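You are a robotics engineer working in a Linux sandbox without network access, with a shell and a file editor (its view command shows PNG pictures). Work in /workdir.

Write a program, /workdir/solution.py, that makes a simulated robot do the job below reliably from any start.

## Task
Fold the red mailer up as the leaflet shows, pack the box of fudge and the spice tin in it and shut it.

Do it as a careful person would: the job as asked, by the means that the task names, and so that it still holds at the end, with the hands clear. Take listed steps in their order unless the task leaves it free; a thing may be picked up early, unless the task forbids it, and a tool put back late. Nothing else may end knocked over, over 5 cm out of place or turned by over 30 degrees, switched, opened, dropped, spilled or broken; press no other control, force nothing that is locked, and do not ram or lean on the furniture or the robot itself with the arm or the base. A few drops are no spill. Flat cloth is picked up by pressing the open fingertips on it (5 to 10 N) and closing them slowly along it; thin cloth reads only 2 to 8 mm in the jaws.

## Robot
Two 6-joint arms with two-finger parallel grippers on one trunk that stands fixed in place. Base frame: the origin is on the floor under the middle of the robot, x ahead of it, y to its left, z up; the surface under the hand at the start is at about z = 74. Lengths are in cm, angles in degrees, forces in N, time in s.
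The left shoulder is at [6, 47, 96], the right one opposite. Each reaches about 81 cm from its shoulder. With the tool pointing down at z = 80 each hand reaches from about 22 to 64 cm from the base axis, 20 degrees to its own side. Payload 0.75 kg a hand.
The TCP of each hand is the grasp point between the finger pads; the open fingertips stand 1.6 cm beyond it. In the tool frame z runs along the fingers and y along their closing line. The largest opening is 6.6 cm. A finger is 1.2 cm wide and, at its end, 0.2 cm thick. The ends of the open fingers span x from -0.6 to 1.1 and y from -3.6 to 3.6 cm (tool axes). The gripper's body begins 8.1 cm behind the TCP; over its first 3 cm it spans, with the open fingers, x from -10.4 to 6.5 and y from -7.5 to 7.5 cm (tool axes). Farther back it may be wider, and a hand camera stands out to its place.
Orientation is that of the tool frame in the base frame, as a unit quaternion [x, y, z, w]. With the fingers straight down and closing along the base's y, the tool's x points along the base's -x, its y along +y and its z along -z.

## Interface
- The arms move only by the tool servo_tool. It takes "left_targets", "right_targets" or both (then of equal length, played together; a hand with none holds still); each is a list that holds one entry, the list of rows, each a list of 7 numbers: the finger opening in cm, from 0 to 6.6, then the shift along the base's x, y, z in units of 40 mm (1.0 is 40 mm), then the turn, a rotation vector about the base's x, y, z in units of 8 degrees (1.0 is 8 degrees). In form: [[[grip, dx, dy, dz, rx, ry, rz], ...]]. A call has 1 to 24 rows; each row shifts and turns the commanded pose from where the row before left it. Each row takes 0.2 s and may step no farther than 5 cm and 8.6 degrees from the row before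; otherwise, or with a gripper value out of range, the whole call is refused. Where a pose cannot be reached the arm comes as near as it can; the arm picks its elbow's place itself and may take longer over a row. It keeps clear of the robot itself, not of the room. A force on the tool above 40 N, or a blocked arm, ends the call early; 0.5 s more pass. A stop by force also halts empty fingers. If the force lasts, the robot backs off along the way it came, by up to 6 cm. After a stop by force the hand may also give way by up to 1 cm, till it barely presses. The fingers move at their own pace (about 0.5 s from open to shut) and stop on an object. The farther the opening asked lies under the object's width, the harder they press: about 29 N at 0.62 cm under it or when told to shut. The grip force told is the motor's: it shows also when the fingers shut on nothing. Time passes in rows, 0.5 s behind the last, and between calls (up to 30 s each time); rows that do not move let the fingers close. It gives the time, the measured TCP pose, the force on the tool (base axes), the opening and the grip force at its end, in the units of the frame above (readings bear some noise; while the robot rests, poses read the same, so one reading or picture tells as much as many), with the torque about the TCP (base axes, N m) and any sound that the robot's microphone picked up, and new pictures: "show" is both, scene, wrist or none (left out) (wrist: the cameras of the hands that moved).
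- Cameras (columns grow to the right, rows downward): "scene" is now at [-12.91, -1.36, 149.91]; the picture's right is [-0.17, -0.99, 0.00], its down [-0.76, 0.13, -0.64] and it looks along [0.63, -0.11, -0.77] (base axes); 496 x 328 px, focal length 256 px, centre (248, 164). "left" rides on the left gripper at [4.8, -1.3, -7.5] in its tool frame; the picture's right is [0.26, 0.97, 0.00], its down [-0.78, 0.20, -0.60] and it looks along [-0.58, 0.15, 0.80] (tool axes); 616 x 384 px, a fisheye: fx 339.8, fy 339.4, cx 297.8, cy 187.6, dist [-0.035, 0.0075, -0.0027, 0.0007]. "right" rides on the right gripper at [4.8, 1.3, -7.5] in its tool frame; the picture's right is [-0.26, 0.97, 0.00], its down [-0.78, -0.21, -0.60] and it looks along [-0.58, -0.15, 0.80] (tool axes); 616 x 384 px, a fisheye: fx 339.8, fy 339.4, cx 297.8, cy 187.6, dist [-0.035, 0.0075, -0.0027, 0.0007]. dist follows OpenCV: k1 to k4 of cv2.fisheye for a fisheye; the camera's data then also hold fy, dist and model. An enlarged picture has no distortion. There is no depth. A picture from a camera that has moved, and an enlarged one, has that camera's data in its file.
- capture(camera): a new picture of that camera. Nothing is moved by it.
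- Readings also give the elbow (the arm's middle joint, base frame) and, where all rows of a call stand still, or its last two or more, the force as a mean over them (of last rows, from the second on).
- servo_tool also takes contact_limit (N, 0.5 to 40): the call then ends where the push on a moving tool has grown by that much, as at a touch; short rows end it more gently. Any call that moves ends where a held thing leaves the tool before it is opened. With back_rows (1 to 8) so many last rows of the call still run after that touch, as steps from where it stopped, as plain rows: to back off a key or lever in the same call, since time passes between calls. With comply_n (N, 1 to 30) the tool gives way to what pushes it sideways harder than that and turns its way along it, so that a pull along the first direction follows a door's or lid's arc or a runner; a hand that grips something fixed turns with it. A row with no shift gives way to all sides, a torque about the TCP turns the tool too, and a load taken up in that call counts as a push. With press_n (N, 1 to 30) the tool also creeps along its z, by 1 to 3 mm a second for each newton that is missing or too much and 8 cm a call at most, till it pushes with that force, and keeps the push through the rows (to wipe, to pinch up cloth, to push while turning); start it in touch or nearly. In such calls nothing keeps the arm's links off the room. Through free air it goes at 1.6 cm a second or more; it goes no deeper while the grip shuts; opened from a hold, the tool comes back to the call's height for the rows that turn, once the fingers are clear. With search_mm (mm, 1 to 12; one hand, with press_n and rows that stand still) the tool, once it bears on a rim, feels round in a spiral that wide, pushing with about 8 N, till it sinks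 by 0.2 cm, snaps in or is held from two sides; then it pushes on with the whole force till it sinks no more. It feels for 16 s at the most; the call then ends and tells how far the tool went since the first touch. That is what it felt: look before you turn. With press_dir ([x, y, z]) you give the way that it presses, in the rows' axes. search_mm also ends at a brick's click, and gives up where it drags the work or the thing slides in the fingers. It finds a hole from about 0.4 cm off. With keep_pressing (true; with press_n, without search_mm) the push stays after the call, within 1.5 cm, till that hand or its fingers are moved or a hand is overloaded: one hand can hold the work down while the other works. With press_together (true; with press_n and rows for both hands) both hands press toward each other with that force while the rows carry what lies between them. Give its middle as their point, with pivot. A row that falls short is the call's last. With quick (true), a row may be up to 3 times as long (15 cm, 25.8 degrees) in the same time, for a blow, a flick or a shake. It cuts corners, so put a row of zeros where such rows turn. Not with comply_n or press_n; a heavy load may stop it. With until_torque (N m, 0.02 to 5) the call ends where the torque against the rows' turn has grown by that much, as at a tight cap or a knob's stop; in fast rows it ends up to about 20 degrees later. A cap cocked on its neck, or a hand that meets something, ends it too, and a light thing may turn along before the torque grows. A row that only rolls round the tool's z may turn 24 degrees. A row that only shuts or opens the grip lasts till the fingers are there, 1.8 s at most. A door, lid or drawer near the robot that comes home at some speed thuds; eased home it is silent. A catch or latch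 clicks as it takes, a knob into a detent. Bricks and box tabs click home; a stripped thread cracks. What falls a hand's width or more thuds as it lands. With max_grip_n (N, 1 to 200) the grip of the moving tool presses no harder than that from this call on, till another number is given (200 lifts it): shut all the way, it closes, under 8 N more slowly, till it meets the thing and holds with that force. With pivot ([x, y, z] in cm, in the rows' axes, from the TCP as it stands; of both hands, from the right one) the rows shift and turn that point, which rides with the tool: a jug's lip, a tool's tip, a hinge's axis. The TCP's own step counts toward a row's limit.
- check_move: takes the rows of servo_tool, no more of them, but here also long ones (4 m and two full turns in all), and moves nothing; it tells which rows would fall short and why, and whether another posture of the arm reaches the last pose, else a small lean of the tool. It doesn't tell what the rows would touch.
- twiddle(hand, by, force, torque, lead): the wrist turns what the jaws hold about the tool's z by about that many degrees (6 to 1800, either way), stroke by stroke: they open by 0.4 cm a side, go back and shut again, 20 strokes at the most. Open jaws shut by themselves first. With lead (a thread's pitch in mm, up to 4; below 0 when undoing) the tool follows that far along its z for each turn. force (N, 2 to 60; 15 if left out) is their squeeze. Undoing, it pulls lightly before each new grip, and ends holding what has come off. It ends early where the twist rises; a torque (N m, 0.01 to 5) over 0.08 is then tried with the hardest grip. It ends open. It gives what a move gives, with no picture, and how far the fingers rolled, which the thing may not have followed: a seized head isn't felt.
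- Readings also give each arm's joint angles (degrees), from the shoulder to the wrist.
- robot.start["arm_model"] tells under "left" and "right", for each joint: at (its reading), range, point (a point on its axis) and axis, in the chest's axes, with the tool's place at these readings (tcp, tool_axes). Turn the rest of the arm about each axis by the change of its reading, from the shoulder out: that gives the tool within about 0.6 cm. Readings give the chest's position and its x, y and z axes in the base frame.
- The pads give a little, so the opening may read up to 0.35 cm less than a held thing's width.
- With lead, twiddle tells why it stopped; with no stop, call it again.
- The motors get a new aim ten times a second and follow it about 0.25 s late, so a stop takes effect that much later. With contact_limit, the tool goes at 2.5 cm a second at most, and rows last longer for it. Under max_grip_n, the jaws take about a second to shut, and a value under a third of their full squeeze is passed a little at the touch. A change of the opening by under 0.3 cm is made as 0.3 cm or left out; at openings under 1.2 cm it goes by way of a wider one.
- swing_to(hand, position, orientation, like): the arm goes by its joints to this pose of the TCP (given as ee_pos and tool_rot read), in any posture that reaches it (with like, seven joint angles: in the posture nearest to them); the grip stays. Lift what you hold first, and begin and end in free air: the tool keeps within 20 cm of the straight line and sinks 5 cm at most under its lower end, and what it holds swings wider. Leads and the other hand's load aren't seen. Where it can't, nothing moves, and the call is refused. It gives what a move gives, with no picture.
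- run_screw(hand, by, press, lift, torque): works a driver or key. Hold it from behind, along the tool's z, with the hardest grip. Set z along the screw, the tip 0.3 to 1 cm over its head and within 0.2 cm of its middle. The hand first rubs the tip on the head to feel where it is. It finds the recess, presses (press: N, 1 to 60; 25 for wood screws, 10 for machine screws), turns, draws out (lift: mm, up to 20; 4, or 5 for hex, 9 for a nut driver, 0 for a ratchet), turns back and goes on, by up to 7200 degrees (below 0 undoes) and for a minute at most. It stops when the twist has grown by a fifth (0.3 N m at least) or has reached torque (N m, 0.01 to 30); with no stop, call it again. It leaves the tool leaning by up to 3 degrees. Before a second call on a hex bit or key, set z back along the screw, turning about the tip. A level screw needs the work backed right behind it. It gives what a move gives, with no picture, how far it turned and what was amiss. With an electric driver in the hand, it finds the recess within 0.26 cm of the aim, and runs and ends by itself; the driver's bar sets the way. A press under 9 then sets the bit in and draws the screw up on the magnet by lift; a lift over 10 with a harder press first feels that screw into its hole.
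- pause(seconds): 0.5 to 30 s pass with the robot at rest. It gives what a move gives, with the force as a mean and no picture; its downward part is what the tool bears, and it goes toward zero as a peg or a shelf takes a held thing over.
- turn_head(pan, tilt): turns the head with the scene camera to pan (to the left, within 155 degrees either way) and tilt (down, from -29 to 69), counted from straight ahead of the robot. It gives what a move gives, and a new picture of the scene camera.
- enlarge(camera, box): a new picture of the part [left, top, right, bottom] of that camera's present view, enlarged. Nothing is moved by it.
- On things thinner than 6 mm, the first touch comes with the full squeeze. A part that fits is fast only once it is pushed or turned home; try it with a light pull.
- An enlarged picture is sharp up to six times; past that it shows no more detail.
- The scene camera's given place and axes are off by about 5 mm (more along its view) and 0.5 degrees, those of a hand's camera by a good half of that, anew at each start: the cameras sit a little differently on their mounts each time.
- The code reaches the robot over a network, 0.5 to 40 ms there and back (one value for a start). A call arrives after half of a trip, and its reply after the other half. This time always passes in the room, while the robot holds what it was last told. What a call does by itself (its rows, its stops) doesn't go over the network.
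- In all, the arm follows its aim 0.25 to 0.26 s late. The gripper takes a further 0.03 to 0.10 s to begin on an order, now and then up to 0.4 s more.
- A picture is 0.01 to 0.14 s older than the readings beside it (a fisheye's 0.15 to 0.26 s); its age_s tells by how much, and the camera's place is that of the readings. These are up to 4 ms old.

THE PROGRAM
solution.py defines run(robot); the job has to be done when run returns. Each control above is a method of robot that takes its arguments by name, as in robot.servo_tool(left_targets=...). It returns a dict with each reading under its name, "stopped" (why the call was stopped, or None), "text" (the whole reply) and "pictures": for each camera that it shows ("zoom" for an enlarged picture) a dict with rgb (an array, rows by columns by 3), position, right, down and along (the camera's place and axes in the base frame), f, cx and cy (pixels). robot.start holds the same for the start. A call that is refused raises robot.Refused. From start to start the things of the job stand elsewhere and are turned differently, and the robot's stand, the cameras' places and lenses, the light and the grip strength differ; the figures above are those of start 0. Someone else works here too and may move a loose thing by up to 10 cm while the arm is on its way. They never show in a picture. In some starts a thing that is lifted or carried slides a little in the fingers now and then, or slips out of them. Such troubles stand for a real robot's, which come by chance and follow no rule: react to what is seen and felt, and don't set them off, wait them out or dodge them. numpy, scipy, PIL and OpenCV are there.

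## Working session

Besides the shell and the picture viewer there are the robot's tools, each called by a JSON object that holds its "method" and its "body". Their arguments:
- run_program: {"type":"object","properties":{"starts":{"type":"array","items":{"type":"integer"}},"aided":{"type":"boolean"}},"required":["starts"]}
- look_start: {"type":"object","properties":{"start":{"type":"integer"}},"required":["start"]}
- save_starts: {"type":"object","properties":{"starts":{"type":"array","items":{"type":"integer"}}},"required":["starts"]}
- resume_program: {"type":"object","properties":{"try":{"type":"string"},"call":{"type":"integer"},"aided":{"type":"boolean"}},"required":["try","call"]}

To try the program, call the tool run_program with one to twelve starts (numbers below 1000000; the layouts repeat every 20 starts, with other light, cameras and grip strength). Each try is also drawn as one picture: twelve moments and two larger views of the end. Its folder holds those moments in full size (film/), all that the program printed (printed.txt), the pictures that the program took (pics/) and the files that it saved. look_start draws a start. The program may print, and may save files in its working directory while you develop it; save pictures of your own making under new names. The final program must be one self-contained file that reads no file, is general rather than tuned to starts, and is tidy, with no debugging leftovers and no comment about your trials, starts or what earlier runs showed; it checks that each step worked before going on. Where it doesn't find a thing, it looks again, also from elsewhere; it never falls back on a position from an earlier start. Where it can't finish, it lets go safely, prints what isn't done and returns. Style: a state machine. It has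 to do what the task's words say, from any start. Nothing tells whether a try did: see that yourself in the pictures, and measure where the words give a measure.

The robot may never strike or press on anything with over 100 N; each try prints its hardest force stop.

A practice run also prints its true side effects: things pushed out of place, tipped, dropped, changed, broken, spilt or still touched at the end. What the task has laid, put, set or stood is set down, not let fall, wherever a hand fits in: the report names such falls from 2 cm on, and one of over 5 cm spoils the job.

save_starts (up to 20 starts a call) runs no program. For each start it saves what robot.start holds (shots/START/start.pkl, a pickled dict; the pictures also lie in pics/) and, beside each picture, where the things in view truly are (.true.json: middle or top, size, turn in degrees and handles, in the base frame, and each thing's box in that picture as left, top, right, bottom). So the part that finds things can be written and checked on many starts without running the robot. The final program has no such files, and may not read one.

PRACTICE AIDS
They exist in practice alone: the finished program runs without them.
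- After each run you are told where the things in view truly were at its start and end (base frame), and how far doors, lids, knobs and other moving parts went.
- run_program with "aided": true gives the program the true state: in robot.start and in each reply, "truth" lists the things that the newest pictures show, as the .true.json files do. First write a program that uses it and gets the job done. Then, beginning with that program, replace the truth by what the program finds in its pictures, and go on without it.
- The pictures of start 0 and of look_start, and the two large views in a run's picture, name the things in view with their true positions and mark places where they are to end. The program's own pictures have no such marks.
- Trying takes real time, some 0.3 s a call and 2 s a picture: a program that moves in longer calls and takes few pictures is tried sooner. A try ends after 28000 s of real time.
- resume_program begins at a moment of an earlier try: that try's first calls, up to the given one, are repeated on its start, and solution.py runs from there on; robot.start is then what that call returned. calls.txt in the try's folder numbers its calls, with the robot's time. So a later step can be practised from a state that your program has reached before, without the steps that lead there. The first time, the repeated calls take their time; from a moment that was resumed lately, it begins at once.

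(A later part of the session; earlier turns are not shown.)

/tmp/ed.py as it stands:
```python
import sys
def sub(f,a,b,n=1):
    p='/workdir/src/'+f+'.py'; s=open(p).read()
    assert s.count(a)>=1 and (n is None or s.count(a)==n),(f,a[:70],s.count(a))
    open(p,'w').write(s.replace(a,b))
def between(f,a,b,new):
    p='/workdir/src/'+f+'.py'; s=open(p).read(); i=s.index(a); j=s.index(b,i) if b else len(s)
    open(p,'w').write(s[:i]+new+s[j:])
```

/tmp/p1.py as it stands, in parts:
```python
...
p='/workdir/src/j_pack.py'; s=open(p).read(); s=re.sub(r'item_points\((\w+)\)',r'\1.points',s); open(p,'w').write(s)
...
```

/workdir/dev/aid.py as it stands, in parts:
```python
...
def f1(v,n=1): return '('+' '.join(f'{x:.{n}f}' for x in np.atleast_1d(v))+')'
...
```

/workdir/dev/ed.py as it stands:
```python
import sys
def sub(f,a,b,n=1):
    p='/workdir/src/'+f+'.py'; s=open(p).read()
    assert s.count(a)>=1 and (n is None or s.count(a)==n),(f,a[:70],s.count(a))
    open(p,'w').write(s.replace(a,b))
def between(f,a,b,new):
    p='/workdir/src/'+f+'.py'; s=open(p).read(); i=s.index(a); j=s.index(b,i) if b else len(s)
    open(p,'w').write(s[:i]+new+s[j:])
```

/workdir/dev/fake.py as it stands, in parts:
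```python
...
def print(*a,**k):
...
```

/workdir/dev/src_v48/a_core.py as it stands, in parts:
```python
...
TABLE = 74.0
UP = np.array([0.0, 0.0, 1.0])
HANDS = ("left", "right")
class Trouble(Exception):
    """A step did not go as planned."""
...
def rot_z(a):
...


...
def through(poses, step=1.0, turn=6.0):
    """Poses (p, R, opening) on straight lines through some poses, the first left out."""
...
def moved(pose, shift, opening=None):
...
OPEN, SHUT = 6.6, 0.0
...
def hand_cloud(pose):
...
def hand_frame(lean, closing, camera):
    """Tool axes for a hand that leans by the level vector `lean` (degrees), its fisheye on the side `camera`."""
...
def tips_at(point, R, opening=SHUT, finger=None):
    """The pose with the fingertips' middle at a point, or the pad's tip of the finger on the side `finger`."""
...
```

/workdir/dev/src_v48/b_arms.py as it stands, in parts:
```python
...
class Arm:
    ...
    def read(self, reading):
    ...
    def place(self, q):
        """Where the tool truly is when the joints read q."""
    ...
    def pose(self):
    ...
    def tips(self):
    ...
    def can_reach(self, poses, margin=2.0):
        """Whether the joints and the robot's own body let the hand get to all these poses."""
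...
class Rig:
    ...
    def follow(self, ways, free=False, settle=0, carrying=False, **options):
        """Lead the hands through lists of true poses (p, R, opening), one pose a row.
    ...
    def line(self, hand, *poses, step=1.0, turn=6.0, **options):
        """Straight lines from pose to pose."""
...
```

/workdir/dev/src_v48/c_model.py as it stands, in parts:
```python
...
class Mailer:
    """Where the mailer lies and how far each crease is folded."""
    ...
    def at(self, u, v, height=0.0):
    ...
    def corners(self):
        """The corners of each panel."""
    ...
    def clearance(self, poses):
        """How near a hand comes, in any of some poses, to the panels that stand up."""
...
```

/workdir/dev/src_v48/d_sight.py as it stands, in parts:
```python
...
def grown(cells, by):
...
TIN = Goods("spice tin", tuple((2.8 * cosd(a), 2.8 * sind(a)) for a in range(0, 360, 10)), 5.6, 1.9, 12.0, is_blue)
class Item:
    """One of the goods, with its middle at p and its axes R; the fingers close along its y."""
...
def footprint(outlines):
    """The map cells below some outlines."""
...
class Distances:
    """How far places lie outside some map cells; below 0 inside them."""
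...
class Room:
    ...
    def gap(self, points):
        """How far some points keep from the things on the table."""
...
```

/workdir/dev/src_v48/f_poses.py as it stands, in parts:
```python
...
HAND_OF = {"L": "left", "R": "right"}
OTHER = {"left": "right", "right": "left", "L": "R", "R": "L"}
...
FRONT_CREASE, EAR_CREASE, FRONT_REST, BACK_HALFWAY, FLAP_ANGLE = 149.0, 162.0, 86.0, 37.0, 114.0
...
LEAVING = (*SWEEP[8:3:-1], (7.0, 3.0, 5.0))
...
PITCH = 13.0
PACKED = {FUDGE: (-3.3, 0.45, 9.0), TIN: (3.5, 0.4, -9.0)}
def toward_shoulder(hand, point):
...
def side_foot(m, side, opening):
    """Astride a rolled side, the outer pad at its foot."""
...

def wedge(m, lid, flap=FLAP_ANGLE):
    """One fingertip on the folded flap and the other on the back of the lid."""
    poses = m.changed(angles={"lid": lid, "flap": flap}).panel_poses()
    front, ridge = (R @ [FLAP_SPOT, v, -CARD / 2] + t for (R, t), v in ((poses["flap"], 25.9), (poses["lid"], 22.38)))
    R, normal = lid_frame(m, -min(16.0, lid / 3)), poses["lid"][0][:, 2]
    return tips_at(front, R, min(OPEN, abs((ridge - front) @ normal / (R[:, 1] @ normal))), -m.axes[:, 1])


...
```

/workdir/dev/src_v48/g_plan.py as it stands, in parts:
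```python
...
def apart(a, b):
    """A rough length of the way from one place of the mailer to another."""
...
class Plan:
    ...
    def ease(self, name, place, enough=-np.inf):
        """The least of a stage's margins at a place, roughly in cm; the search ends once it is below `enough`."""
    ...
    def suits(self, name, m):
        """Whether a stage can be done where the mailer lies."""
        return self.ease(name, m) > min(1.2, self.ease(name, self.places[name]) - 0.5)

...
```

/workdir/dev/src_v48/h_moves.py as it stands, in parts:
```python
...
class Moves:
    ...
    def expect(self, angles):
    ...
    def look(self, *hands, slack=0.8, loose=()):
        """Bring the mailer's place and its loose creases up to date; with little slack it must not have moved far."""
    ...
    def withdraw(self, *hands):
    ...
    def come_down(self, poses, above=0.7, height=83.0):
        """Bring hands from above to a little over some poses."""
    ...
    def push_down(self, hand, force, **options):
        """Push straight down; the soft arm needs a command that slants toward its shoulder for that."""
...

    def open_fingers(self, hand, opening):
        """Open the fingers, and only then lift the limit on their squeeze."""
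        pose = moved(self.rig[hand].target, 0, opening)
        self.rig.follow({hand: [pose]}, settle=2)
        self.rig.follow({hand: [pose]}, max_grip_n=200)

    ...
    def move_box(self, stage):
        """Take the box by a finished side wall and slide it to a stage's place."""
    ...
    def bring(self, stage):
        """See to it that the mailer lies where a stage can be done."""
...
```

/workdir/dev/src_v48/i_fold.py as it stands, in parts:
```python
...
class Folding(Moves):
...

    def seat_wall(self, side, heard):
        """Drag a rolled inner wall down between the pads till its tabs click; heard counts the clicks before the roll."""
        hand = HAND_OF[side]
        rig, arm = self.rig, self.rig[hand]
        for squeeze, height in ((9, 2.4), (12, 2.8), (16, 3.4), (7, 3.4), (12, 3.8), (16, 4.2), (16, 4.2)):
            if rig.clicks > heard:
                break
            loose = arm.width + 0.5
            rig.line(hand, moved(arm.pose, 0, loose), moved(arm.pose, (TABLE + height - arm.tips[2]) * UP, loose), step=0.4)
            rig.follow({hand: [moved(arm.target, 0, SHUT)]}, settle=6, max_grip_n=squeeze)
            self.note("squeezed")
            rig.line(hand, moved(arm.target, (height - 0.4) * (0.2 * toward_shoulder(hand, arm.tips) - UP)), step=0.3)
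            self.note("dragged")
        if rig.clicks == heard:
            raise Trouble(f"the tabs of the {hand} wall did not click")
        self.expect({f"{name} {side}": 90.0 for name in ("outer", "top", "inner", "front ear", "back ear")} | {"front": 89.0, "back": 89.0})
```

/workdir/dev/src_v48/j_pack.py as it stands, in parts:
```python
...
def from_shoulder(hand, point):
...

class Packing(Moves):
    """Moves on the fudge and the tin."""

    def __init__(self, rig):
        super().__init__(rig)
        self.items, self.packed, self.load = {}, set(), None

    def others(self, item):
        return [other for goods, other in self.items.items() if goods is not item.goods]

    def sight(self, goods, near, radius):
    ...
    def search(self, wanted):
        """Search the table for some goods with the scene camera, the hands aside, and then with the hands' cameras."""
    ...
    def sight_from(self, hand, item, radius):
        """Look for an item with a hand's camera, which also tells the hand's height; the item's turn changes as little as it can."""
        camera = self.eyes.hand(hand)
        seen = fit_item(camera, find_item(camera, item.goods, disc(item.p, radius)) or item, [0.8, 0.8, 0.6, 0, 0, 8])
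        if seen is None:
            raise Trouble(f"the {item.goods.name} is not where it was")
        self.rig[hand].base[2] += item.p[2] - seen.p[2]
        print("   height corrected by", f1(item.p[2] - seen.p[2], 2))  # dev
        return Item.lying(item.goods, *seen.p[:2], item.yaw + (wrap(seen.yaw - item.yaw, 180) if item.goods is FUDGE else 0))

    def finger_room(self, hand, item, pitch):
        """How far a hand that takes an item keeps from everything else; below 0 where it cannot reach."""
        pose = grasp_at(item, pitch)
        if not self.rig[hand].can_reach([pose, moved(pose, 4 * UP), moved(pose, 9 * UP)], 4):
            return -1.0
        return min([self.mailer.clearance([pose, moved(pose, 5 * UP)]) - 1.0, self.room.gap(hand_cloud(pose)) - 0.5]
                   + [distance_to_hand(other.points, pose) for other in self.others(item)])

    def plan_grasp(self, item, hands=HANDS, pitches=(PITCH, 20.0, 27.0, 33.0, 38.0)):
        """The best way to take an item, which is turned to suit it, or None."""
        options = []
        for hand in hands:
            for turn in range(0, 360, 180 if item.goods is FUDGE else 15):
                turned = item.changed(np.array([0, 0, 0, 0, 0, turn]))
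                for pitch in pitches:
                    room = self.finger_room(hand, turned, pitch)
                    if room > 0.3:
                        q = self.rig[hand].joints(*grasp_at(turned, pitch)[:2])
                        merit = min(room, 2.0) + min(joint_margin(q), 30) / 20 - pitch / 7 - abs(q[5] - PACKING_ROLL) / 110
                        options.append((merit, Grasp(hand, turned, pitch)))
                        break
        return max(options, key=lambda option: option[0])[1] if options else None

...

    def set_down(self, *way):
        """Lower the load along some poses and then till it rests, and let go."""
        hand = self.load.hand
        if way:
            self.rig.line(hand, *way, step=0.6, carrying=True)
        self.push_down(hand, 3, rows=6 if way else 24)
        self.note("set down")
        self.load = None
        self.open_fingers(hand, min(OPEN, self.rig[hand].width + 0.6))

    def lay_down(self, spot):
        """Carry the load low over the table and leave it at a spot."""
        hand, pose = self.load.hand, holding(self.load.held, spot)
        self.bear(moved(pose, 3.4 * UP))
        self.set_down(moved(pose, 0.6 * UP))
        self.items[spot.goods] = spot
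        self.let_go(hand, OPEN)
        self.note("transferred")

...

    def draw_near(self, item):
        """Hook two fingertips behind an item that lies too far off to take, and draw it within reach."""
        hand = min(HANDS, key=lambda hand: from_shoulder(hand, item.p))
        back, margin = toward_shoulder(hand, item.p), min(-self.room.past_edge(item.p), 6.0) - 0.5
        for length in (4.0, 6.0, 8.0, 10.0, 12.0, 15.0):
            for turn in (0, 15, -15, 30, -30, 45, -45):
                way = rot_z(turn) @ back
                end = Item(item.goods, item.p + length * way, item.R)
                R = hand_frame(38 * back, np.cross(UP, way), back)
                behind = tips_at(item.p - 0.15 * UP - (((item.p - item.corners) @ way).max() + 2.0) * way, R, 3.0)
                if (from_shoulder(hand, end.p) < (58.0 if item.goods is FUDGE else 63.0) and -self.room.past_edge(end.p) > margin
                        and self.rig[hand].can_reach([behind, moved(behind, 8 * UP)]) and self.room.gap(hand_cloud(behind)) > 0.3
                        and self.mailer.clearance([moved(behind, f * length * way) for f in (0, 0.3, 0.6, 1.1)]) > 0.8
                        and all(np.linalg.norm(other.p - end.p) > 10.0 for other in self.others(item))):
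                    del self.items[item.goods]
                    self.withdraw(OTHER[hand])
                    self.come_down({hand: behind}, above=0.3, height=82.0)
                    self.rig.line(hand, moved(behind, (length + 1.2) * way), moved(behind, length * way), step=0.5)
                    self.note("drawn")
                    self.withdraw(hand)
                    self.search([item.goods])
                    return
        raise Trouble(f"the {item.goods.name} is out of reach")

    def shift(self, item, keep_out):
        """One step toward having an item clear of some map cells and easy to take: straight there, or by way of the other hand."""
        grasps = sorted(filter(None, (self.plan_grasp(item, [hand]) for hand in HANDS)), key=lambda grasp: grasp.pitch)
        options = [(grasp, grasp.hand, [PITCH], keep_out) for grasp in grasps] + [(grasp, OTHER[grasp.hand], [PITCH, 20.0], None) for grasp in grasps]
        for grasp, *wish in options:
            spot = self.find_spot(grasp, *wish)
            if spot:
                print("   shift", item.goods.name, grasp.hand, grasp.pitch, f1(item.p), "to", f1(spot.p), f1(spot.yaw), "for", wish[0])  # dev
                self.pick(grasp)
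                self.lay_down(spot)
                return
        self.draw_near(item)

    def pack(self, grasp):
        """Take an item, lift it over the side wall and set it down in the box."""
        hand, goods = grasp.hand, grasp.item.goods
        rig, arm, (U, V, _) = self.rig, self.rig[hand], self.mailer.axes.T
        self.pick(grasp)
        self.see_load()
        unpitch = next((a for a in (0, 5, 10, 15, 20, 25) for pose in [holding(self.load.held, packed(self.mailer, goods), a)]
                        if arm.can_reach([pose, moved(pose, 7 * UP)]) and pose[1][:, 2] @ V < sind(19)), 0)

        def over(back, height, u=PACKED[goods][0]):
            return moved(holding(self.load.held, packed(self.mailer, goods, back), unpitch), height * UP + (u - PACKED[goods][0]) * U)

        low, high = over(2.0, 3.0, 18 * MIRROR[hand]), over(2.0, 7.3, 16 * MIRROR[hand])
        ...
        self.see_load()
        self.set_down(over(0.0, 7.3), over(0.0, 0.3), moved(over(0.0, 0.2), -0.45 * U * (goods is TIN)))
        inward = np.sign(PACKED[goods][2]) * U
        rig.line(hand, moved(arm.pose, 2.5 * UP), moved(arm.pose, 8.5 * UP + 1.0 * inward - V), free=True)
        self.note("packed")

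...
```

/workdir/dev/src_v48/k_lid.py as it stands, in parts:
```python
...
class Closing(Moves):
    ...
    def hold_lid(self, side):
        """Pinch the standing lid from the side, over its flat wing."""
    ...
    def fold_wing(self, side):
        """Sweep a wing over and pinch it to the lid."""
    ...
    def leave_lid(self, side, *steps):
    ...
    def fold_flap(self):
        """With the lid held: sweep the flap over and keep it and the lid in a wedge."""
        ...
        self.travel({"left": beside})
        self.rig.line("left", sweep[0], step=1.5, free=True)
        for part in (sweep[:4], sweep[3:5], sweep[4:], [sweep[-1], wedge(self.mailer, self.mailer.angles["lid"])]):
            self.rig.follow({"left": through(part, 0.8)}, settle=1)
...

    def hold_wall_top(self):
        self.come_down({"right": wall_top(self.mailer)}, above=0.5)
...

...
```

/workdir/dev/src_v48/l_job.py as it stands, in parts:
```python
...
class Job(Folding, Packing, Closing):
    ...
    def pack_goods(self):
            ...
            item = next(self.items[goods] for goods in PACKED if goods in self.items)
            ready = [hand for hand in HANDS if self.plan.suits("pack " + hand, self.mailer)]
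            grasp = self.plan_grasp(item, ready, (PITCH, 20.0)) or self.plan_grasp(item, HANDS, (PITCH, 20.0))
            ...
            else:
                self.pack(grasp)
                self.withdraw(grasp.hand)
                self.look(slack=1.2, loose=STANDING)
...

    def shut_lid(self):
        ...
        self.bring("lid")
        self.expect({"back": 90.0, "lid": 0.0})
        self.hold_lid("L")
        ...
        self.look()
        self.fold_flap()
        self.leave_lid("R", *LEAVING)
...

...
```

```bash
cd /workdir; sed -n 88,226p src/d_sight.py; cat dev/fake.py | head -70
```

```text
Goods = namedtuple("Goods", "name outline width height squeeze colour")
FUDGE = Goods("box of fudge", ((4.9, 2.6), (-4.9, 2.6), (-4.9, -2.6), (4.9, -2.6)), 5.2, 1.9, 7.0, is_cream)
TIN = Goods("spice tin", tuple((2.8 * cosd(a), 2.8 * sind(a)) for a in range(0, 360, 10)), 5.6, 1.9, 12.0, is_blue)


class Item:
    """One of the goods, with its middle at p and its axes R; the fingers close along its y."""

    def __init__(self, goods, p, R):
        self.goods, self.p, self.R = goods, np.asarray(p, float), R

    @classmethod
    def lying(cls, goods, x, y, yaw):
        return cls(goods, [x, y, TABLE + goods.height / 2], rot_z(yaw))

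    @property
    def yaw(self):
        return np.degrees(np.arctan2(self.R[1, 0], self.R[0, 0]))

    @property
    def corners(self):
        return self.p + np.pad(self.goods.outline, ((0, 0), (0, 1))) @ self.R.T

    @property
    def points(self):
        """Points along its upper and lower rim."""
        rim = np.array([a + (b - a) * f for a, b, _ in outline_edges(self.goods.outline)
                        for f in np.arange(0, 1, 1 / np.ceil(np.linalg.norm(b - a)))])
        return self.p + np.concatenate([np.c_[rim, np.full(len(rim), z * self.goods.height)] for z in (-0.5, 0.5)]) @ self.R.T

    def changed(self, x):
        """Shifted by x[:3] and turned by x[3:], both in its own axes."""
        return Item(self.goods, self.p + self.R @ x[:3], self.R @ from_rotvec(x[3:]))

    def silhouette(self, eye):
        """Points, tangents and outward directions along the outline that an eye above sees, in the item's axes."""
        eye, rim = (eye - self.p) @ self.R, []
        for a, b, normal in outline_edges(self.goods.outline):
            facing = normal @ (eye[:2] - a) > 0
            count = max(1, int(np.linalg.norm(b - a) / 0.3))
            rim += [((*(a + (b - a) * f), self.goods.height * (0.5 - facing)), (*(b - a), 0), (*normal, -1.0 * facing))
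                    for f in (np.arange(count) + 0.5) / count]
        return np.swapaxes(np.array(rim), 0, 1)


def disc(point, radius):
    return np.hypot(MAP_X[:, None] - point[0], MAP_Y - point[1]) < radius


def find_item(camera, goods, region):
    """Where one of the goods lies within some map cells, or None."""
    view = top_view(camera, 0.7 * goods.height)
    like, table = goods.colour(view), is_green(view) | is_red(view)
    hidden = ~(like | table) & ~(view.max(-1) > 95)
    _, labels, sizes, _ = cv2.connectedComponentsWithStats(like.astype(np.uint8), connectivity=4)
    large = like & (sizes[labels, cv2.CC_STAT_AREA] * CELL**2 > 160)

    def scores(yaw):
        shape = stamp([goods.outline], yaw, 9)
        ring = grown(shape, 2.5) - grown(shape, 1.0)
        area = shape.sum() - 0.7 * np.minimum(overlap(hidden, shape), 0.5 * shape.sum())
        fill = overlap(like - 0.5 * large, shape) / area
        if goods is TIN:
            fill = np.minimum(fill + overlap(view.min(-1) > 130, stamp([np.array(goods.outline) * 0.7], 0, 9)) / area, 4 * fill)
        around = (0.4 * overlap(table, ring) - overlap(like, ring)) / ring.sum()
        return ((fill - overlap(table, shape) / area + around) * region).astype("f4")

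    score, *place = best_place(range(0, 180, 8) if goods is FUDGE else [0], scores)
    SCORES.append((score, *place))  # dev
    return Item.lying(goods, *place) if score > (0.7 if goods is FUDGE else 0.55) else None


SCORES = []  # dev


def fit_item(camera, item, doubt):
    """The item moved so that its outline lies on the edges in a picture, or None."""
    x, like = np.zeros(6), item.goods.colour
    pixels = camera["f"] / np.linalg.norm(item.p - camera["position"])
    size = 2 * int(0.17 * pixels) + 1
    camera = {**camera, "image": cv2.morphologyEx(camera["image"], cv2.MORPH_CLOSE, cv2.getStructuringElement(cv2.MORPH_ELLIPSE, (size, size)))}

    def beyond(rgb):
        return (~like(rgb) | (rgb[..., 1] < 120) & (rgb[..., 1] > rgb[..., 0])) & ~(is_hand(rgb) & (rgb[..., 2] > 0.92 * rgb[..., 1])) & ~is_blue(rgb)

    def misfit(y):
        seen = item.changed(y)
        return ((project(camera, seen.p + points[found] @ seen.R.T) - edge) * across).sum(1) / max(0.7, 0.15 * reach * pixels)

    for reach in [r for r in (1.6, 1.1, 0.7, 0.4, 0.25, 0.25) if r <= 1.6 * max(doubt[:3])]:
        seen = item.changed(x)
        points, tangents, outward = seen.silhouette(camera["position"])
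        found, edge, across = find_edges(camera, seen.p + points @ seen.R.T, tangents @ seen.R.T, outward @ seen.R.T, int(np.clip(reach * pixels, 3, 60)),
                                         like, beyond, shade)
        if len(found) < 0.25 * len(points):
            return None
        x, _, errors = robust_fit(misfit, x, np.maximum(doubt, 1e-3), (1.5,))
    return item.changed(x) if np.median(np.abs(errors)) < 1.6 else None


def footprint(outlines):
    """The map cells below some outlines."""
    cells = np.zeros((len(MAP_X), len(MAP_Y)), np.uint8)
    for outline in outlines:
        cv2.fillPoly(cells, [np.round((np.asarray(outline)[:, 1::-1] - [MAP_Y[0], MAP_X[0]]) / CELL).astype(np.int32)], 1)
    return cells


class Distances:
    """How far places lie outside some map cells; below 0 inside them."""

    def __init__(self, cells):
        outside, inside = (cv2.distanceTransform(np.pad(part.astype(np.uint8), 1, constant_values=edge), cv2.DIST_L2, 5)[1:-1, 1:-1]
                           for part, edge in ((cells == 0, 1), (cells > 0, 0)))
        self.values = CELL * np.minimum(outside - inside, 200)

    def __call__(self, points):
        cells = np.round((np.asarray(points)[..., :2] - [MAP_X[0], MAP_Y[0]]) / CELL).astype(int)
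        return self.values[tuple(np.moveaxis(np.clip(cells, 0, np.array(self.values.shape) - 1), -1, 0))]


class Room:
    """The table top, and the things on it that must be left alone."""

    def __init__(self, camera, blank, items=()):
        view, below = top_view(camera), footprint(blank.corners())
        own = (grown(below, 1.0) | grown(footprint([item.corners for item in items]), 2.5)) > 0
        table = cv2.morphologyEx((is_table(view) | own).astype(np.uint8), cv2.MORPH_OPEN, np.ones((5, 5), np.uint8))
        labels = cv2.connectedComponents(table, connectivity=4)[1]
        table = (labels == np.bincount(labels[below > 0]).argmax()) & is_table(view) | (below > 0) & is_red(view)
        self.past_edge = Distances(cv2.fillConvexPoly(np.zeros_like(below), cv2.convexHull(cv2.findNonZero(table.astype(np.uint8))), 1))
        other = ~(is_green(view) & (view[..., 1] > 1.1 * view[..., 0]) | own)
        things = other & ((self.past_edge.values < -1.0) | (view[..., 1] > 140) & (MAP_X[:, None] > 50))
        self.to_things = Distances(grown(cv2.morphologyEx(things.astype(np.uint8), cv2.MORPH_OPEN, np.ones((7, 7), np.uint8)), 1.0) & other)
        self.top = (self.past_edge.values < 0) & (MAP_X[:, None] < 76)

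    def gap(self, points):
        """How far some points keep from the things on the table."""
        return float((self.to_things(points) + 0.15 * np.clip(points[:, 2] - TABLE, 0, 15)).min()) - CELL / 2
# kinematic stand-in for the robot, to catch program, reach and clearance errors offline
exec(open('/workdir/dev/t_room.py').read().split("if __name__")[0])
import traceback
V=len(sys.argv)>2
class Fake:
    def __init__(s,start):
        s.start=start; s.t=0; s.r={k:v for k,v in s.start.items() if k!='pictures'}; s.n=0
        s.pose={h:(np.array(s.r[h+'_ee_pos']),Rotation.from_quat(s.r[h+'_tool_rot']).as_matrix()) for h in HANDS}
        s.reset()
    def reset(s): s.mingap=9; s.minplat=9; s.minroom=9; s.minjoint=99; s.near={}; s.hi=[]; s.edge=0
    def reply(s):
        for h in HANDS: s.r[h+'_ee_pos']=list(s.pose[h][0]); s.r[h+'_tool_rot']=list(Rotation.from_matrix(s.pose[h][1]).as_quat())
        s.n+=1; return {**s.r,'t':round(s.t,1),'stopped':None,'text':''}
    def servo_tool(s,left_targets=None,right_targets=None,**kw):
        T={'left':left_targets,'right':right_targets}; n=len((left_targets or right_targets)[0]); assert n<=24
        for k in range(n):
            for h in HANDS:
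                if T[h]:
                    r=np.array(T[h][0][k]); assert np.linalg.norm(r[1:4])*4<5 and np.linalg.norm(r[4:])*8<8.6 and 0<=r[0]<=6.6,r
                    s.pose[h]=(s.pose[h][0]+4*r[1:4],from_rotvec(8*r[4:])@s.pose[h][1]); s.r[h+'_grip_width']=r[0]
                    if kw.get('press_n') and k==0:
                        p,R=s.pose[h]; z=(p+R@TIP)[2]-TABLE-CARD-0.5*abs(R[2,0])-(r[0]/2+0.1)*abs(R[2,1])
                        if 0<z<1.5: s.pose[h]=(p-z*UP,R)
            P=[(*s.pose[h],s.r[h+'_grip_width']) for h in HANDS]; s.mingap=min(s.mingap,hands_gap(*P)); s.minplat=min(s.minplat,*map(platform_gap,P))
            s.minjoint=min(s.minjoint,*[joint_margin(inverse(h,*s.pose[h])) for h in HANDS])
            if J.room: s.minroom=min(s.minroom,*[J.room.gap(hand_cloud(p)) for p in P])
            if J.load: c=P[HANDS.index(J.load.hand)][0]+P[HANDS.index(J.load.hand)][1]@J.load.held.p; s.hi.append(c[2]-TABLE-0.95); s.edge+=J.room.past_edge(c)>-1
            for h,p in zip(HANDS,P):
                for it in J.items.values():
                    if T[h]:
                        d=distance_to_hand(it.points,p)
                        if d<0.3: s.near[h[0]+':'+it.goods.name]=round(min(d,s.near.get(h[0]+':'+it.goods.name,9)),1)
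                if V and T[h] and J.mailer:
                    for nm,(R,t) in J.mailer.panel_poses().items():
                        if R[2,2]<0.9:
                            d=distance_to_hand(PANEL_GRID[nm]@R.T+t,p)-CARD/2
                            if d<0.4: s.near[h[0]+':'+nm]=round(min(d,s.near.get(h[0]+':'+nm,9)),1)
        s.t+=0.2*n+0.5; return s.reply()
    def pause(s,seconds): s.t+=seconds; return s.reply()
STICTION[:]=0
sag=lambda h,q: np.zeros(6)
_print=print
def print(*a,**k):
    if not str(a[0]).startswith(('   touch','   seen','   lead')): _print(*a,**k)
def fnote(self,tag=''):
    bad=fake.mingap<0.5 or fake.minplat<0.9 or fake.minroom<0.3 or fake.minjoint<2 or fake.near
    if tag=='set down': print('   carry rows',len(fake.hi),'high',sum(h>4.9 for h in fake.hi),'max',round(max(fake.hi),1),'edge',fake.edge,''.join(str(int(min(h,9))) for h in fake.hi[::2]))
    if V or bad: print('  ',tag,'t',round(fake.t),'gap',round(fake.mingap,1),'plat',round(fake.minplat,1),'room',round(fake.minroom,1),'joint',round(fake.minjoint),fake.near or '',f1([self.mailer.x,self.mailer.y,self.mailer.yaw]))
    fake.reset()
    if tag=='dragged': self.rig.clicks+=1
    if tag=='sliding': global SL; SL+=1
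    if tag=='drawn': L=sys._getframe(1).f_locals; WORLD[L['item'].goods]=L['end']; print('   drawn',f1(L['item'].p),f1(L['end'].p))
    if tag=='transferred': L=sys._getframe(1).f_locals; WORLD[L['spot'].goods]=L['spot']
Moves.note=fnote
def flift(self,hand,fold,last,force):
    first=max(0,edge_angle(self.mailer,fold))
    self.rig.line(hand,*[finger_at(self.mailer,fold,a,0,min(1.2,fold.length*sind(first)-0.3)*(first>0)+0.3*(first==0)*-1) for a in np.linspace(first,last,4)]); self.note('lifted'); return True
Folding.lift_edge=flift
def flook(self,*a,**k): global LOOKS; LOOKS+=1+len(a)
Moves.look=flook
Moves.check_pinch=lambda *a: None
Packing.sight_from=lambda s,h,i,r: i
Packing.holds=lambda *a: True
Packing.see_load=lambda s: None
Packing.find_goods=lambda s: s.search([g for g in PACKED if g not in s.items and g not in s.packed]) if any(g not in s.items and g not in s.packed for g in PACKED) else None
def fsearch(self,wanted):
    self.rig.travel(ASIDE)
    for g in wanted: self.items[g]=WORLD[g]
Packing.search=fsearch
Eyes.turn_head=lambda s,*a: cam
```

```bash
cd /workdir; sed -n 70,140p dev/fake.py; cat dev/fk.sh; cat dev/build.sh; cat dev/aid2.py | head -120
```

```text
Eyes.turn_head=lambda s,*a: cam
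Eyes.scene=lambda s: cam
Eyes.calibrate=lambda s,b,a: b
_rec=Job.recover
def frec(self):
    tb=sys.exc_info()[2]
    while tb.tb_next: tb=tb.tb_next
    L=tb.tb_frame.f_locals
    if 0:
        print('   route',L['hand'],'need',f1(L['need']),*[f1(p[0])+f1(self.rig[L['hand']].joints(*p[:2]),0) for p in (L['start'],L['goal'])])
        for p in L['way']: print('     ',f1(p[0]),f1(p[1][:,0]),f1([hands_gap(p,L['other']),platform_gap(p),self.mailer.clearance([p]),self.room.gap(hand_cloud(p))]))
    print('   at',' > '.join(f'{f.name}' for f in traceback.extract_tb(sys.exc_info()[2])[1:])); raise StopIteration
Job.recover=frec
Eyes.hand=lambda s,h: None
Packing.seen_in_box=lambda *a: True
Closing.see_lid=lambda s: None
best_match=lambda o,c: o[0]
for n in eval(sys.argv[1]):
    S,cam,m,items,room=start_room(n); WORLD={i.goods:i for i in items}; fake=Fake(S); J=Job(Rig(fake)); LOOKS=SL=0; t0=time.time()
    print('== layout',n,f1([m.x,m.y,m.yaw]))
    try: J.run()
    except StopIteration: pass
    print('   t',round(fake.t),'calls',fake.n,'pics',LOOKS,'slides',SL,'cpu',round(time.time()-t0),flush=True)
#!/bin/bash
# fk.sh A B: fake runs in two processes
cd /workdir
OMP_NUM_THREADS=1 timeout 560 python3 dev/fake.py "$1" > /tmp/fa.txt 2>&1 &
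OMP_NUM_THREADS=1 timeout 560 python3 dev/fake.py "$2" > /tmp/fb.txt 2>&1
wait; cat /tmp/fa.txt /tmp/fb.txt | cut -c1-200
#!/bin/bash
cd /workdir; cat src/[a-y]_*.py dev/aid.py dev/aid2.py "$@" dev/watchdog.py > solution.py; python3 -m py_compile solution.py && echo built

_report=report
def report(r,tag=''):
    T=truth(r)
    for n in ('box of fudge','spice tin'):
        if n in T:
            M=(*T[n]['centre'],T[n].get('yaw'),T[n].get('tilt'))
            if SEEN.get(n)!=M: tag+=f' || {n[-3:]}={M}'; SEEN[n]=M
    _report(r,tag)
def _note(self,tag):
    o=say(self.rig,tag)
    if tag in globals().get('PICTURES',()) or globals().get('PICTURES')=='all': self.eyes.zoom(self.mailer.at(0,4,3),17)
    report(self.rig.reply,o)
_look=Moves.look
def _look2(self,*hands,**k):
    old=self.mailer
    try: _look(self,*hands,**k)
    finally:
        m=self.mailer; sh,cnt,mis=getattr(self.eyes,'last',([],[],0)); T=truth(self.rig.reply); M=T.get('red mailer')
        o=f"   look {''.join(h[0] for h in hands)} {m.x:.2f} {m.y:.2f} {m.yaw:.1f} moved {m.x-old.x:.2f} {m.y-old.y:.2f} {m.yaw-old.yaw:.1f} n={cnt} mis={mis:.2f} "+' '.join(f1(s[:3],2) for s in sh[1:])
        if M: o+=f" ERR {m.x-M['centre'][0]:.2f} {m.y-M['centre'][1]:.2f} {wrap(m.yaw-M['yaw']):.1f}"
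        o+=' '+', '.join(f"{n} {m.angles[n]:.0f}/{T.get(n,{}).get('now','?')}" for n in k.get('loose') or {})
        report(self.rig.reply,o)
Moves.note=_note; Moves.look=_look2
CALLS=[0]
class _P(pickle.Pickler):
    def persistent_id(self,o):
        if o is FUDGE: return 'FUDGE'
        if o is TIN: return 'TIN'
        if o is ROBOT: return 'ROBOT'
        if isinstance(o,type) and globals().get(o.__name__) is o: return o.__name__
class _U(pickle.Unpickler):
    def persistent_load(self,pid): return globals()[pid]
def mark(J,tag):
    rig=J.rig; rig.call('pause',seconds=0.5); t=rig.reply['t']; m=J.mailer
    print('#### MARK',tag,'t',t,'call',CALLS[0],'wall',round(time.time()-T0),'cpu',round(time.process_time()),m and f1([m.x,m.y,m.yaw]),flush=True); rig.reply=None
    with open(f'/workdir/dev/state/{NUM}_{t:.1f}.pkl','wb') as f: _P(f).dump((J,tag,CALLS[0]))
import time, glob, functools
T0=time.time()
def _marked(f):
    @functools.wraps(f)
    def g(self):
        if self.room and not globals().pop('RESUMED',0): mark(self,f.__name__)
        return f(self)
    return g
STATES=[n for n,f in vars(Job).items() if callable(f) and f.__doc__ and f.__doc__[0].islower()]
for _n in STATES: setattr(Job,_n,_marked(getattr(Job,_n)))
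def run(robot):
    global ROBOT,RESUMED
    ROBOT=robot; t=robot.start['t']
    if t==0: J=Job(Rig(robot))
    else:
        f=min(glob.glob(f'/workdir/dev/state/{NUM}_*.pkl'),key=lambda f: abs(float(f.split('_')[-1][:-4])-t)); print('resuming',f,t)
        J,tag,CALLS[0]=_U(open(f,'rb')).load(); J.rig.reply=robot.start; RESUMED=1
        for a in J.rig.arms.values(): a.read(robot.start)
        if 'on_resume' in globals(): on_resume(J)
        first=J.survey
        def again():
            del J.survey
            return getattr(J,tag)
        J.survey=again
    J.run(); print('END t',J.rig.time,'calls',CALLS[0],'wall',round(time.time()-T0))
_call=Rig.call
def _logged(self,tool,**a):
    r=_call(self,tool,**a); CALLS[0]+=1
    odd=[l for l in r.get('text','').split('\n') if l.strip() and not any(l.startswith(k) for k in ('t:','left_','right_','chest','head','left joints','right joints','picture','stops so far')) and 'it has an f, cx' not in l and l.strip()!='taken']
    if odd or globals().get('VERBOSE'):
        hs=[h for h in HANDS if h+'_targets' in a]
        print(f"   [{tool} t={r.get('t')} rows={len(a[hs[0]+'_targets'][0]) if hs else 0}]",*[f"{h[0]} tips={self[h].tips} F={self[h].force} g={self[h].width}" for h in hs],*['\n      >> '+l[:400] for l in odd])
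    return r
Rig.call=_logged
_survey=Job.survey
@functools.wraps(_survey)
def _survey2(self):
    n=_survey(self); m=self.mailer
    report(self.rig.reply,f'surveyed {f1([m.x,m.y,m.yaw],2)} '+' '.join(f1([*i.p[:2],i.yaw]) for i in self.items.values()))
    print('   places',{k:f1([p.x,p.y,p.yaw],0)+f'{self.plan.ease(k,p):.1f}' for k,p in self.plan.places.items()})
    print('   zero',*[f1(self.rig[h].zero)+f1(self.rig[h].base) for h in HANDS])
    return n
Job.survey=_survey2
_recover=Job.recover
def _recover2(self):
    import traceback,sys
    print('   at',' > '.join(f'{f.name}' for f in traceback.extract_tb(sys.exc_info()[2])[1:] if f.name not in('g','_look2')))
    self.note('trouble')
    if globals().get('STOP'): raise SystemExit
    _recover(self)
Job.recover=_recover2
```

```bash
cd /workdir; cat > /tmp/ed1.py <<'E'
exec(open('/workdir/dev/ed.py').read())
# stage tolerance
sub('g_plan','''        """Whether a stage can be done where the mailer lies."""
        return self.ease(name, m) > min(1.2, self.ease(name, self.places[name]) - 0.5)''',
'''        """Whether a stage can be done where the mailer lies; less is asked close to the planned place."""
        goal = self.places[name]
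        return self.ease(name, m) > min(1.2, self.ease(name, goal) - 0.5) - 0.9 * (apart(m, goal) < 1.4)''')
# flap
sub('f_poses','def wedge(m, lid, flap=FLAP_ANGLE):','def wedge(m, lid, flap=FLAP_ANGLE, slack=0.0):')
sub('f_poses','"""One fingertip on the folded flap and the other on the back of the lid."""','"""One fingertip on the folded flap and the other on the back of the lid, or behind it by some slack."""')
sub('f_poses','min(OPEN, abs((ridge - front) @ normal / (R[:, 1] @ normal)))','min(OPEN, slack + abs((ridge - front) @ normal / (R[:, 1] @ normal)))')
between('k_lid','        for part in (sweep[:4]','    def hold_wall_top','''        wide, snug = (wedge(self.mailer, 0.0, slack=slack) for slack in (2.0, 0.0))
        for part in (sweep[:4], sweep[3:5], sweep[4:], [sweep[-1], wide]):
            self.rig.follow({"left": through(part, 0.8)}, settle=1)
        self.rig.line("left", snug, step=0.25, settle=1)
        self.expect({"flap": FLAP_ANGLE - 3})
        self.note("flap")
        print("   wedge lag", f1(self.rig["left"].pose[0] - snug[0], 2))  # dev
        if self.rig["left"].pose[0][2] > snug[0][2] + 0.6:
            raise Trouble("the flap did not fold far enough")

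''')
between('l_job','        self.expect({"back": 90.0, "lid": 0.0})','        self.fold_flap()','''        angles = self.mailer.angles
        self.expect({"back": 90.0, "lid": 0.0, "flap": min(angles["flap"], 55.0), "wing R": min(angles["wing R"], 100.0)})
        if angles["wing R"] < 80:
            self.hold_lid("L")
            self.look()
            self.fold_wing("R")
            self.leave_lid("L", (-2.8, 2.0, 4.0), (8.0, 2.0, 4.0))
        else:
            self.fold_wing("R")
        self.look()
        if angles["wing L"] < 80:
            self.fold_wing("L")
            self.leave_lid("L", *LEAVING)
            self.look()
''')
# seat
between('i_fold','    def seat_wall','        if rig.clicks == heard','''    def seat_wall(self, side, heard):
        """Drag a rolled inner wall down between the pads till its tabs click; heard counts the clicks before the roll.

        A wall that stays thick has its tabs caught on the base short of their slots, and is squeezed at its foot.
        """
        hand = HAND_OF[side]
        rig, arm = self.rig, self.rig[hand]
        for squeeze, height in ((9, 2.4), (12, 2.4), (12, 2.8), (16, 3.4), (7, 3.4), (12, 2.4), (12, 3.8), (16, 4.2), (16, 4.2)):
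            if rig.clicks > heard:
                break
            loose = arm.width + 0.5
            rig.line(hand, moved(arm.pose, 0, loose), moved(arm.pose, (TABLE + height - arm.tips[2]) * UP, loose), step=0.4)
            rig.follow({hand: [moved(arm.target, 0, SHUT)]}, settle=6, max_grip_n=squeeze)
            self.note("squeezed")
            if arm.width > 1.12:
                rig.line(hand, moved(arm.pose, 0, arm.width + 0.5), side_foot(self.mailer, side, arm.width + 0.5), step=0.4)
                rig.follow({hand: [moved(side_foot(self.mailer, side, 1.0), 0, SHUT)]}, settle=8, max_grip_n=200)
                self.note("foot squeezed")
            else:
                rig.line(hand, moved(arm.target, (height - 0.4) * (0.2 * toward_shoulder(hand, arm.tips) - UP)), step=0.3)
                self.note("dragged")
''')
# goods
sub('j_pack','''        if seen is None:
            raise Trouble(f"the {item.goods.name} is not where it was")
        self.rig[hand].base[2] += item.p[2] - seen.p[2]''','''        if seen is None or np.linalg.norm((seen.p - item.p)[:2]) > 2.0:
            raise Trouble(f"the {item.goods.name} is not where it was")
        self.rig[hand].base[2] += np.clip(item.p[2] - seen.p[2], -0.5, 0.5)''')
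sub('j_pack','def finger_room(self, hand, item, pitch):','def finger_room(self, hand, item, pitch, mailer=None):')
sub('j_pack','return min([self.mailer.clearance([pose, moved(pose, 5 * UP)])','return min([(mailer or self.mailer).clearance([pose, moved(pose, 5 * UP)])')
sub('j_pack','pitches=(PITCH, 20.0, 27.0, 33.0, 38.0)):','pitches=(PITCH, 20.0, 27.0, 33.0, 38.0), mailer=None):')
sub('j_pack','room = self.finger_room(hand, turned, pitch)','room = self.finger_room(hand, turned, pitch, mailer)')
between('j_pack','    def draw_near','    def shift','''    def drawing_way(self, item, step):
        """A hand and its way with the fingertips on an item that is drawn by a step, or None."""
        for inward in (0.0, 0.8, 1.6):
            for hand in sorted(HANDS, key=lambda hand: from_shoulder(hand, item.p)):
                first = item.p + inward * toward_shoulder(hand, item.p) + (item.goods.height / 2 + 0.3) * UP
                for turn in (0, 45, -45, 90, -90):
                    way = [fingers_on(hand, first + f * step, turn) for f in np.linspace(0, 1, 2 + int(np.linalg.norm(step) / 0.5))]
                    keys = [*way[::4], way[-1], moved(way[0], 7 * UP), moved(way[-1], 7 * UP)]
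                    if (self.rig[hand].can_reach(keys, 0.5) and self.mailer.clearance(keys) > 1.0
                            and min(self.room.gap(hand_cloud(pose)) for pose in keys) > 0.5):
                        return hand, way
        return None

    def plan_draw(self, item):
        """A hand and a way that draw an item over free table to where it can be taken, or None."""
        card = Distances(footprint(self.mailer.corners()))

        def room(shift):
            points = item.points + shift
            return min(card(points).min(), self.room.gap(points), -self.room.past_edge(points).max(),
                       *[cdist(points, other.points).min() for other in self.others(item)])

        for length in (5.0, 8.0, 11.0, 14.0):
            for step in sorted((length * rot_z(a)[:, 0] for a in range(0, 360, 20)), key=lambda step: min(from_shoulder(hand, item.p + step) for hand in HANDS)):
                if (all(room(f * step) > min(1.0, room(0.0) - 0.3) for f in (0.25, 0.5, 0.75, 1.0))
                        and self.plan_grasp(Item(item.goods, item.p + 0.8 * step, item.R), pitches=(PITCH, 27.0))):
                    option = self.drawing_way(item, step)
                    if option:
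                        return option
        return None

    def draw(self, item, hand, way):
        """Press the fingertips on an item's top, draw it along and look where it has got to."""
        rig, arm, force = self.rig, self.rig[hand], 0.6 * item.goods.squeeze
        del self.items[item.goods]
        self.withdraw(OTHER[hand])
        self.come_down({hand: way[0]}, above=0.6)
        self.push_down(hand, 3, rows=12)
        self.note("on top")
        if arm.tips[2] > TABLE + item.goods.height / 2:
            rig.follow({hand: [moved(pose, UP * (arm.pose[0] - way[0][0])[2]) for pose in way]}, settle=2, press_n=force, press_dir=[0.0, 0.0, -1.0])
        self.note("drawn")
        self.withdraw(hand)
        self.search([item.goods])

    def move_box_from(self, item):
        """Take the box to the planned place that is farthest from an item."""
        stage = max(("pack left", "pack right"), key=lambda stage: np.linalg.norm(self.plan.places[stage].at(0, 0) - item.p))
        if self.mailer.angles["inner L"] < 80 or apart(self.mailer, self.plan.places[stage]) < 2.0:
            raise Trouble(f"the {item.goods.name} is out of reach")
        self.withdraw(*HANDS)
        self.move_box(stage)
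        self.look(slack=1.5)

''')
sub('j_pack','''        self.draw_near(item)
''','''        option = self.plan_draw(item)
        if option:
            self.draw(item, *option)
        else:
            self.move_box_from(item)
''')
sub('j_pack','''"""One step toward having an item clear of some map cells and easy to take: straight there, or by way of the other hand."""''',
'''"""One step toward having an item clear of some map cells and easy to take.

        It goes straight there or by way of the other hand; what cannot be taken is drawn, or the box is moved out of the way.
        """''')
sub('j_pack','''

class Packing(Moves):''','''

def fingers_on(hand, point, turn):
    """Fingertips on a point, leaning toward the shoulder as far as the distance asks for."""
    back = toward_shoulder(hand, point)
    lean, camera = np.interp(from_shoulder(hand, point), [58, 63, 67.5, 70, 72.5], [0, 17, 32, 41, 50]), rot_z(turn) @ back
    return tips_at(point, hand_frame(lean * back, np.cross(UP, camera), camera), 1.0)


class Packing(Moves):''')
between('j_pack','    def set_down','    def lay_down','''    def set_down(self, *way, outward=0.0):
        """Lower the load along some poses and then till it rests, and let go; with `outward`, only the finger on that side moves."""
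        hand, arm = self.load.hand, self.rig[self.load.hand]
        if way:
            self.rig.line(hand, *way, step=0.6, carrying=True)
        self.push_down(hand, 3, rows=6 if way else 24)
        self.note("set down")
        self.load = None
        self.open_fingers(hand, min(OPEN, arm.width + 0.6), 0.25 * outward)

''')
sub('h_moves','def open_fingers(self, hand, opening):','def open_fingers(self, hand, opening, shift=0.0):')
sub('h_moves','pose = moved(self.rig[hand].target, 0, opening)','pose = moved(self.rig[hand].target, shift, opening)')
between('j_pack','        self.set_down(over(0.0, 7.3)','        self.note("packed")','''        self.set_down(over(0.0, 7.3), over(0.0, 0.3), moved(over(0.0, 0.2), -0.85 * U * (goods is TIN)), outward=U * (goods is TIN))
        rig.line(hand, moved(arm.pose, 2.5 * UP), moved(arm.pose, 8.5 * UP - 1.0 * np.sign(PACKED[goods][0]) * U - V), free=True)
''')
between('l_job','            ready = [hand for hand in HANDS','            else:\n                self.pack(grasp)','''            grasp = self.packing_grasp(item)
            if grasp is None:
                places = [self.mailer, *(self.box_for(hand) for hand in HANDS)]
                self.shift(item, Distances(grown(footprint([corners for m in places for corners in m.corners()]), 6.0)))
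            elif self.box_for(grasp.hand) is not self.mailer:
                self.bring("pack " + grasp.hand)
''')
sub('j_pack','''    def pack(self, grasp):''','''    def box_for(self, hand):
        """The box as it has to lie for a hand to pack it."""
        goal = self.plan.places["pack " + hand]
        return self.mailer if self.plan.suits("pack " + hand, self.mailer) else Mailer(goal.x, goal.y, goal.yaw, self.mailer.angles)

    def packing_grasp(self, item):
        """A way to take an item for packing, if possible without moving the box; or None."""
        hands = sorted(HANDS, key=lambda hand: apart(self.box_for(hand), self.mailer))
        return next(filter(None, (self.plan_grasp(item, [hand], (PITCH, 20.0), self.box_for(hand)) for hand in hands)), None)

    def pack(self, grasp):''')
E
python3 /tmp/ed1.py; grep -n "inward = np.sign" src/j_pack.py; sed -n '/def pack_goods/,/def press_home/p' src/l_job.py
```

```text
    def pack_goods(self):
        """pack the fudge and the tin"""
        for _ in range(14):
            self.packed |= {goods for goods in PACKED if goods not in {*self.items, *self.packed} and self.seen_in_box(goods)}
            if self.packed == set(PACKED):
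                return self.shut_lid
            self.find_goods()
            item = next(self.items[goods] for goods in PACKED if goods in self.items)
            grasp = self.packing_grasp(item)
            if grasp is None:
                places = [self.mailer, *(self.box_for(hand) for hand in HANDS)]
                self.shift(item, Distances(grown(footprint([corners for m in places for corners in m.corners()]), 6.0)))
            elif self.box_for(grasp.hand) is not self.mailer:
                self.bring("pack " + grasp.hand)
            else:
                self.pack(grasp)
                self.withdraw(grasp.hand)
                self.look(slack=1.2, loose=STANDING)
        raise Trouble("could not pack the goods")

    def shut_lid(self):
        """fold the wings and the flap in and shut the lid"""
        self.bring("lid")
        angles = self.mailer.angles
        self.expect({"back": 90.0, "lid": 0.0, "flap": min(angles["flap"], 55.0), "wing R": min(angles["wing R"], 100.0)})
        if angles["wing R"] < 80:
            self.hold_lid("L")
            self.look()
            self.fold_wing("R")
            self.leave_lid("L", (-2.8, 2.0, 4.0), (8.0, 2.0, 4.0))
        else:
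            self.fold_wing("R")
        self.look()
        if angles["wing L"] < 80:
            self.fold_wing("L")
            self.leave_lid("L", *LEAVING)
            self.look()
        self.fold_flap()
        self.leave_lid("R", *LEAVING)
        self.look()
        self.hold_wall_top()
        self.lower_lid()
        self.let_go("right")
        self.withdraw("right")
        return self.press_home

    def press_home(self):
```

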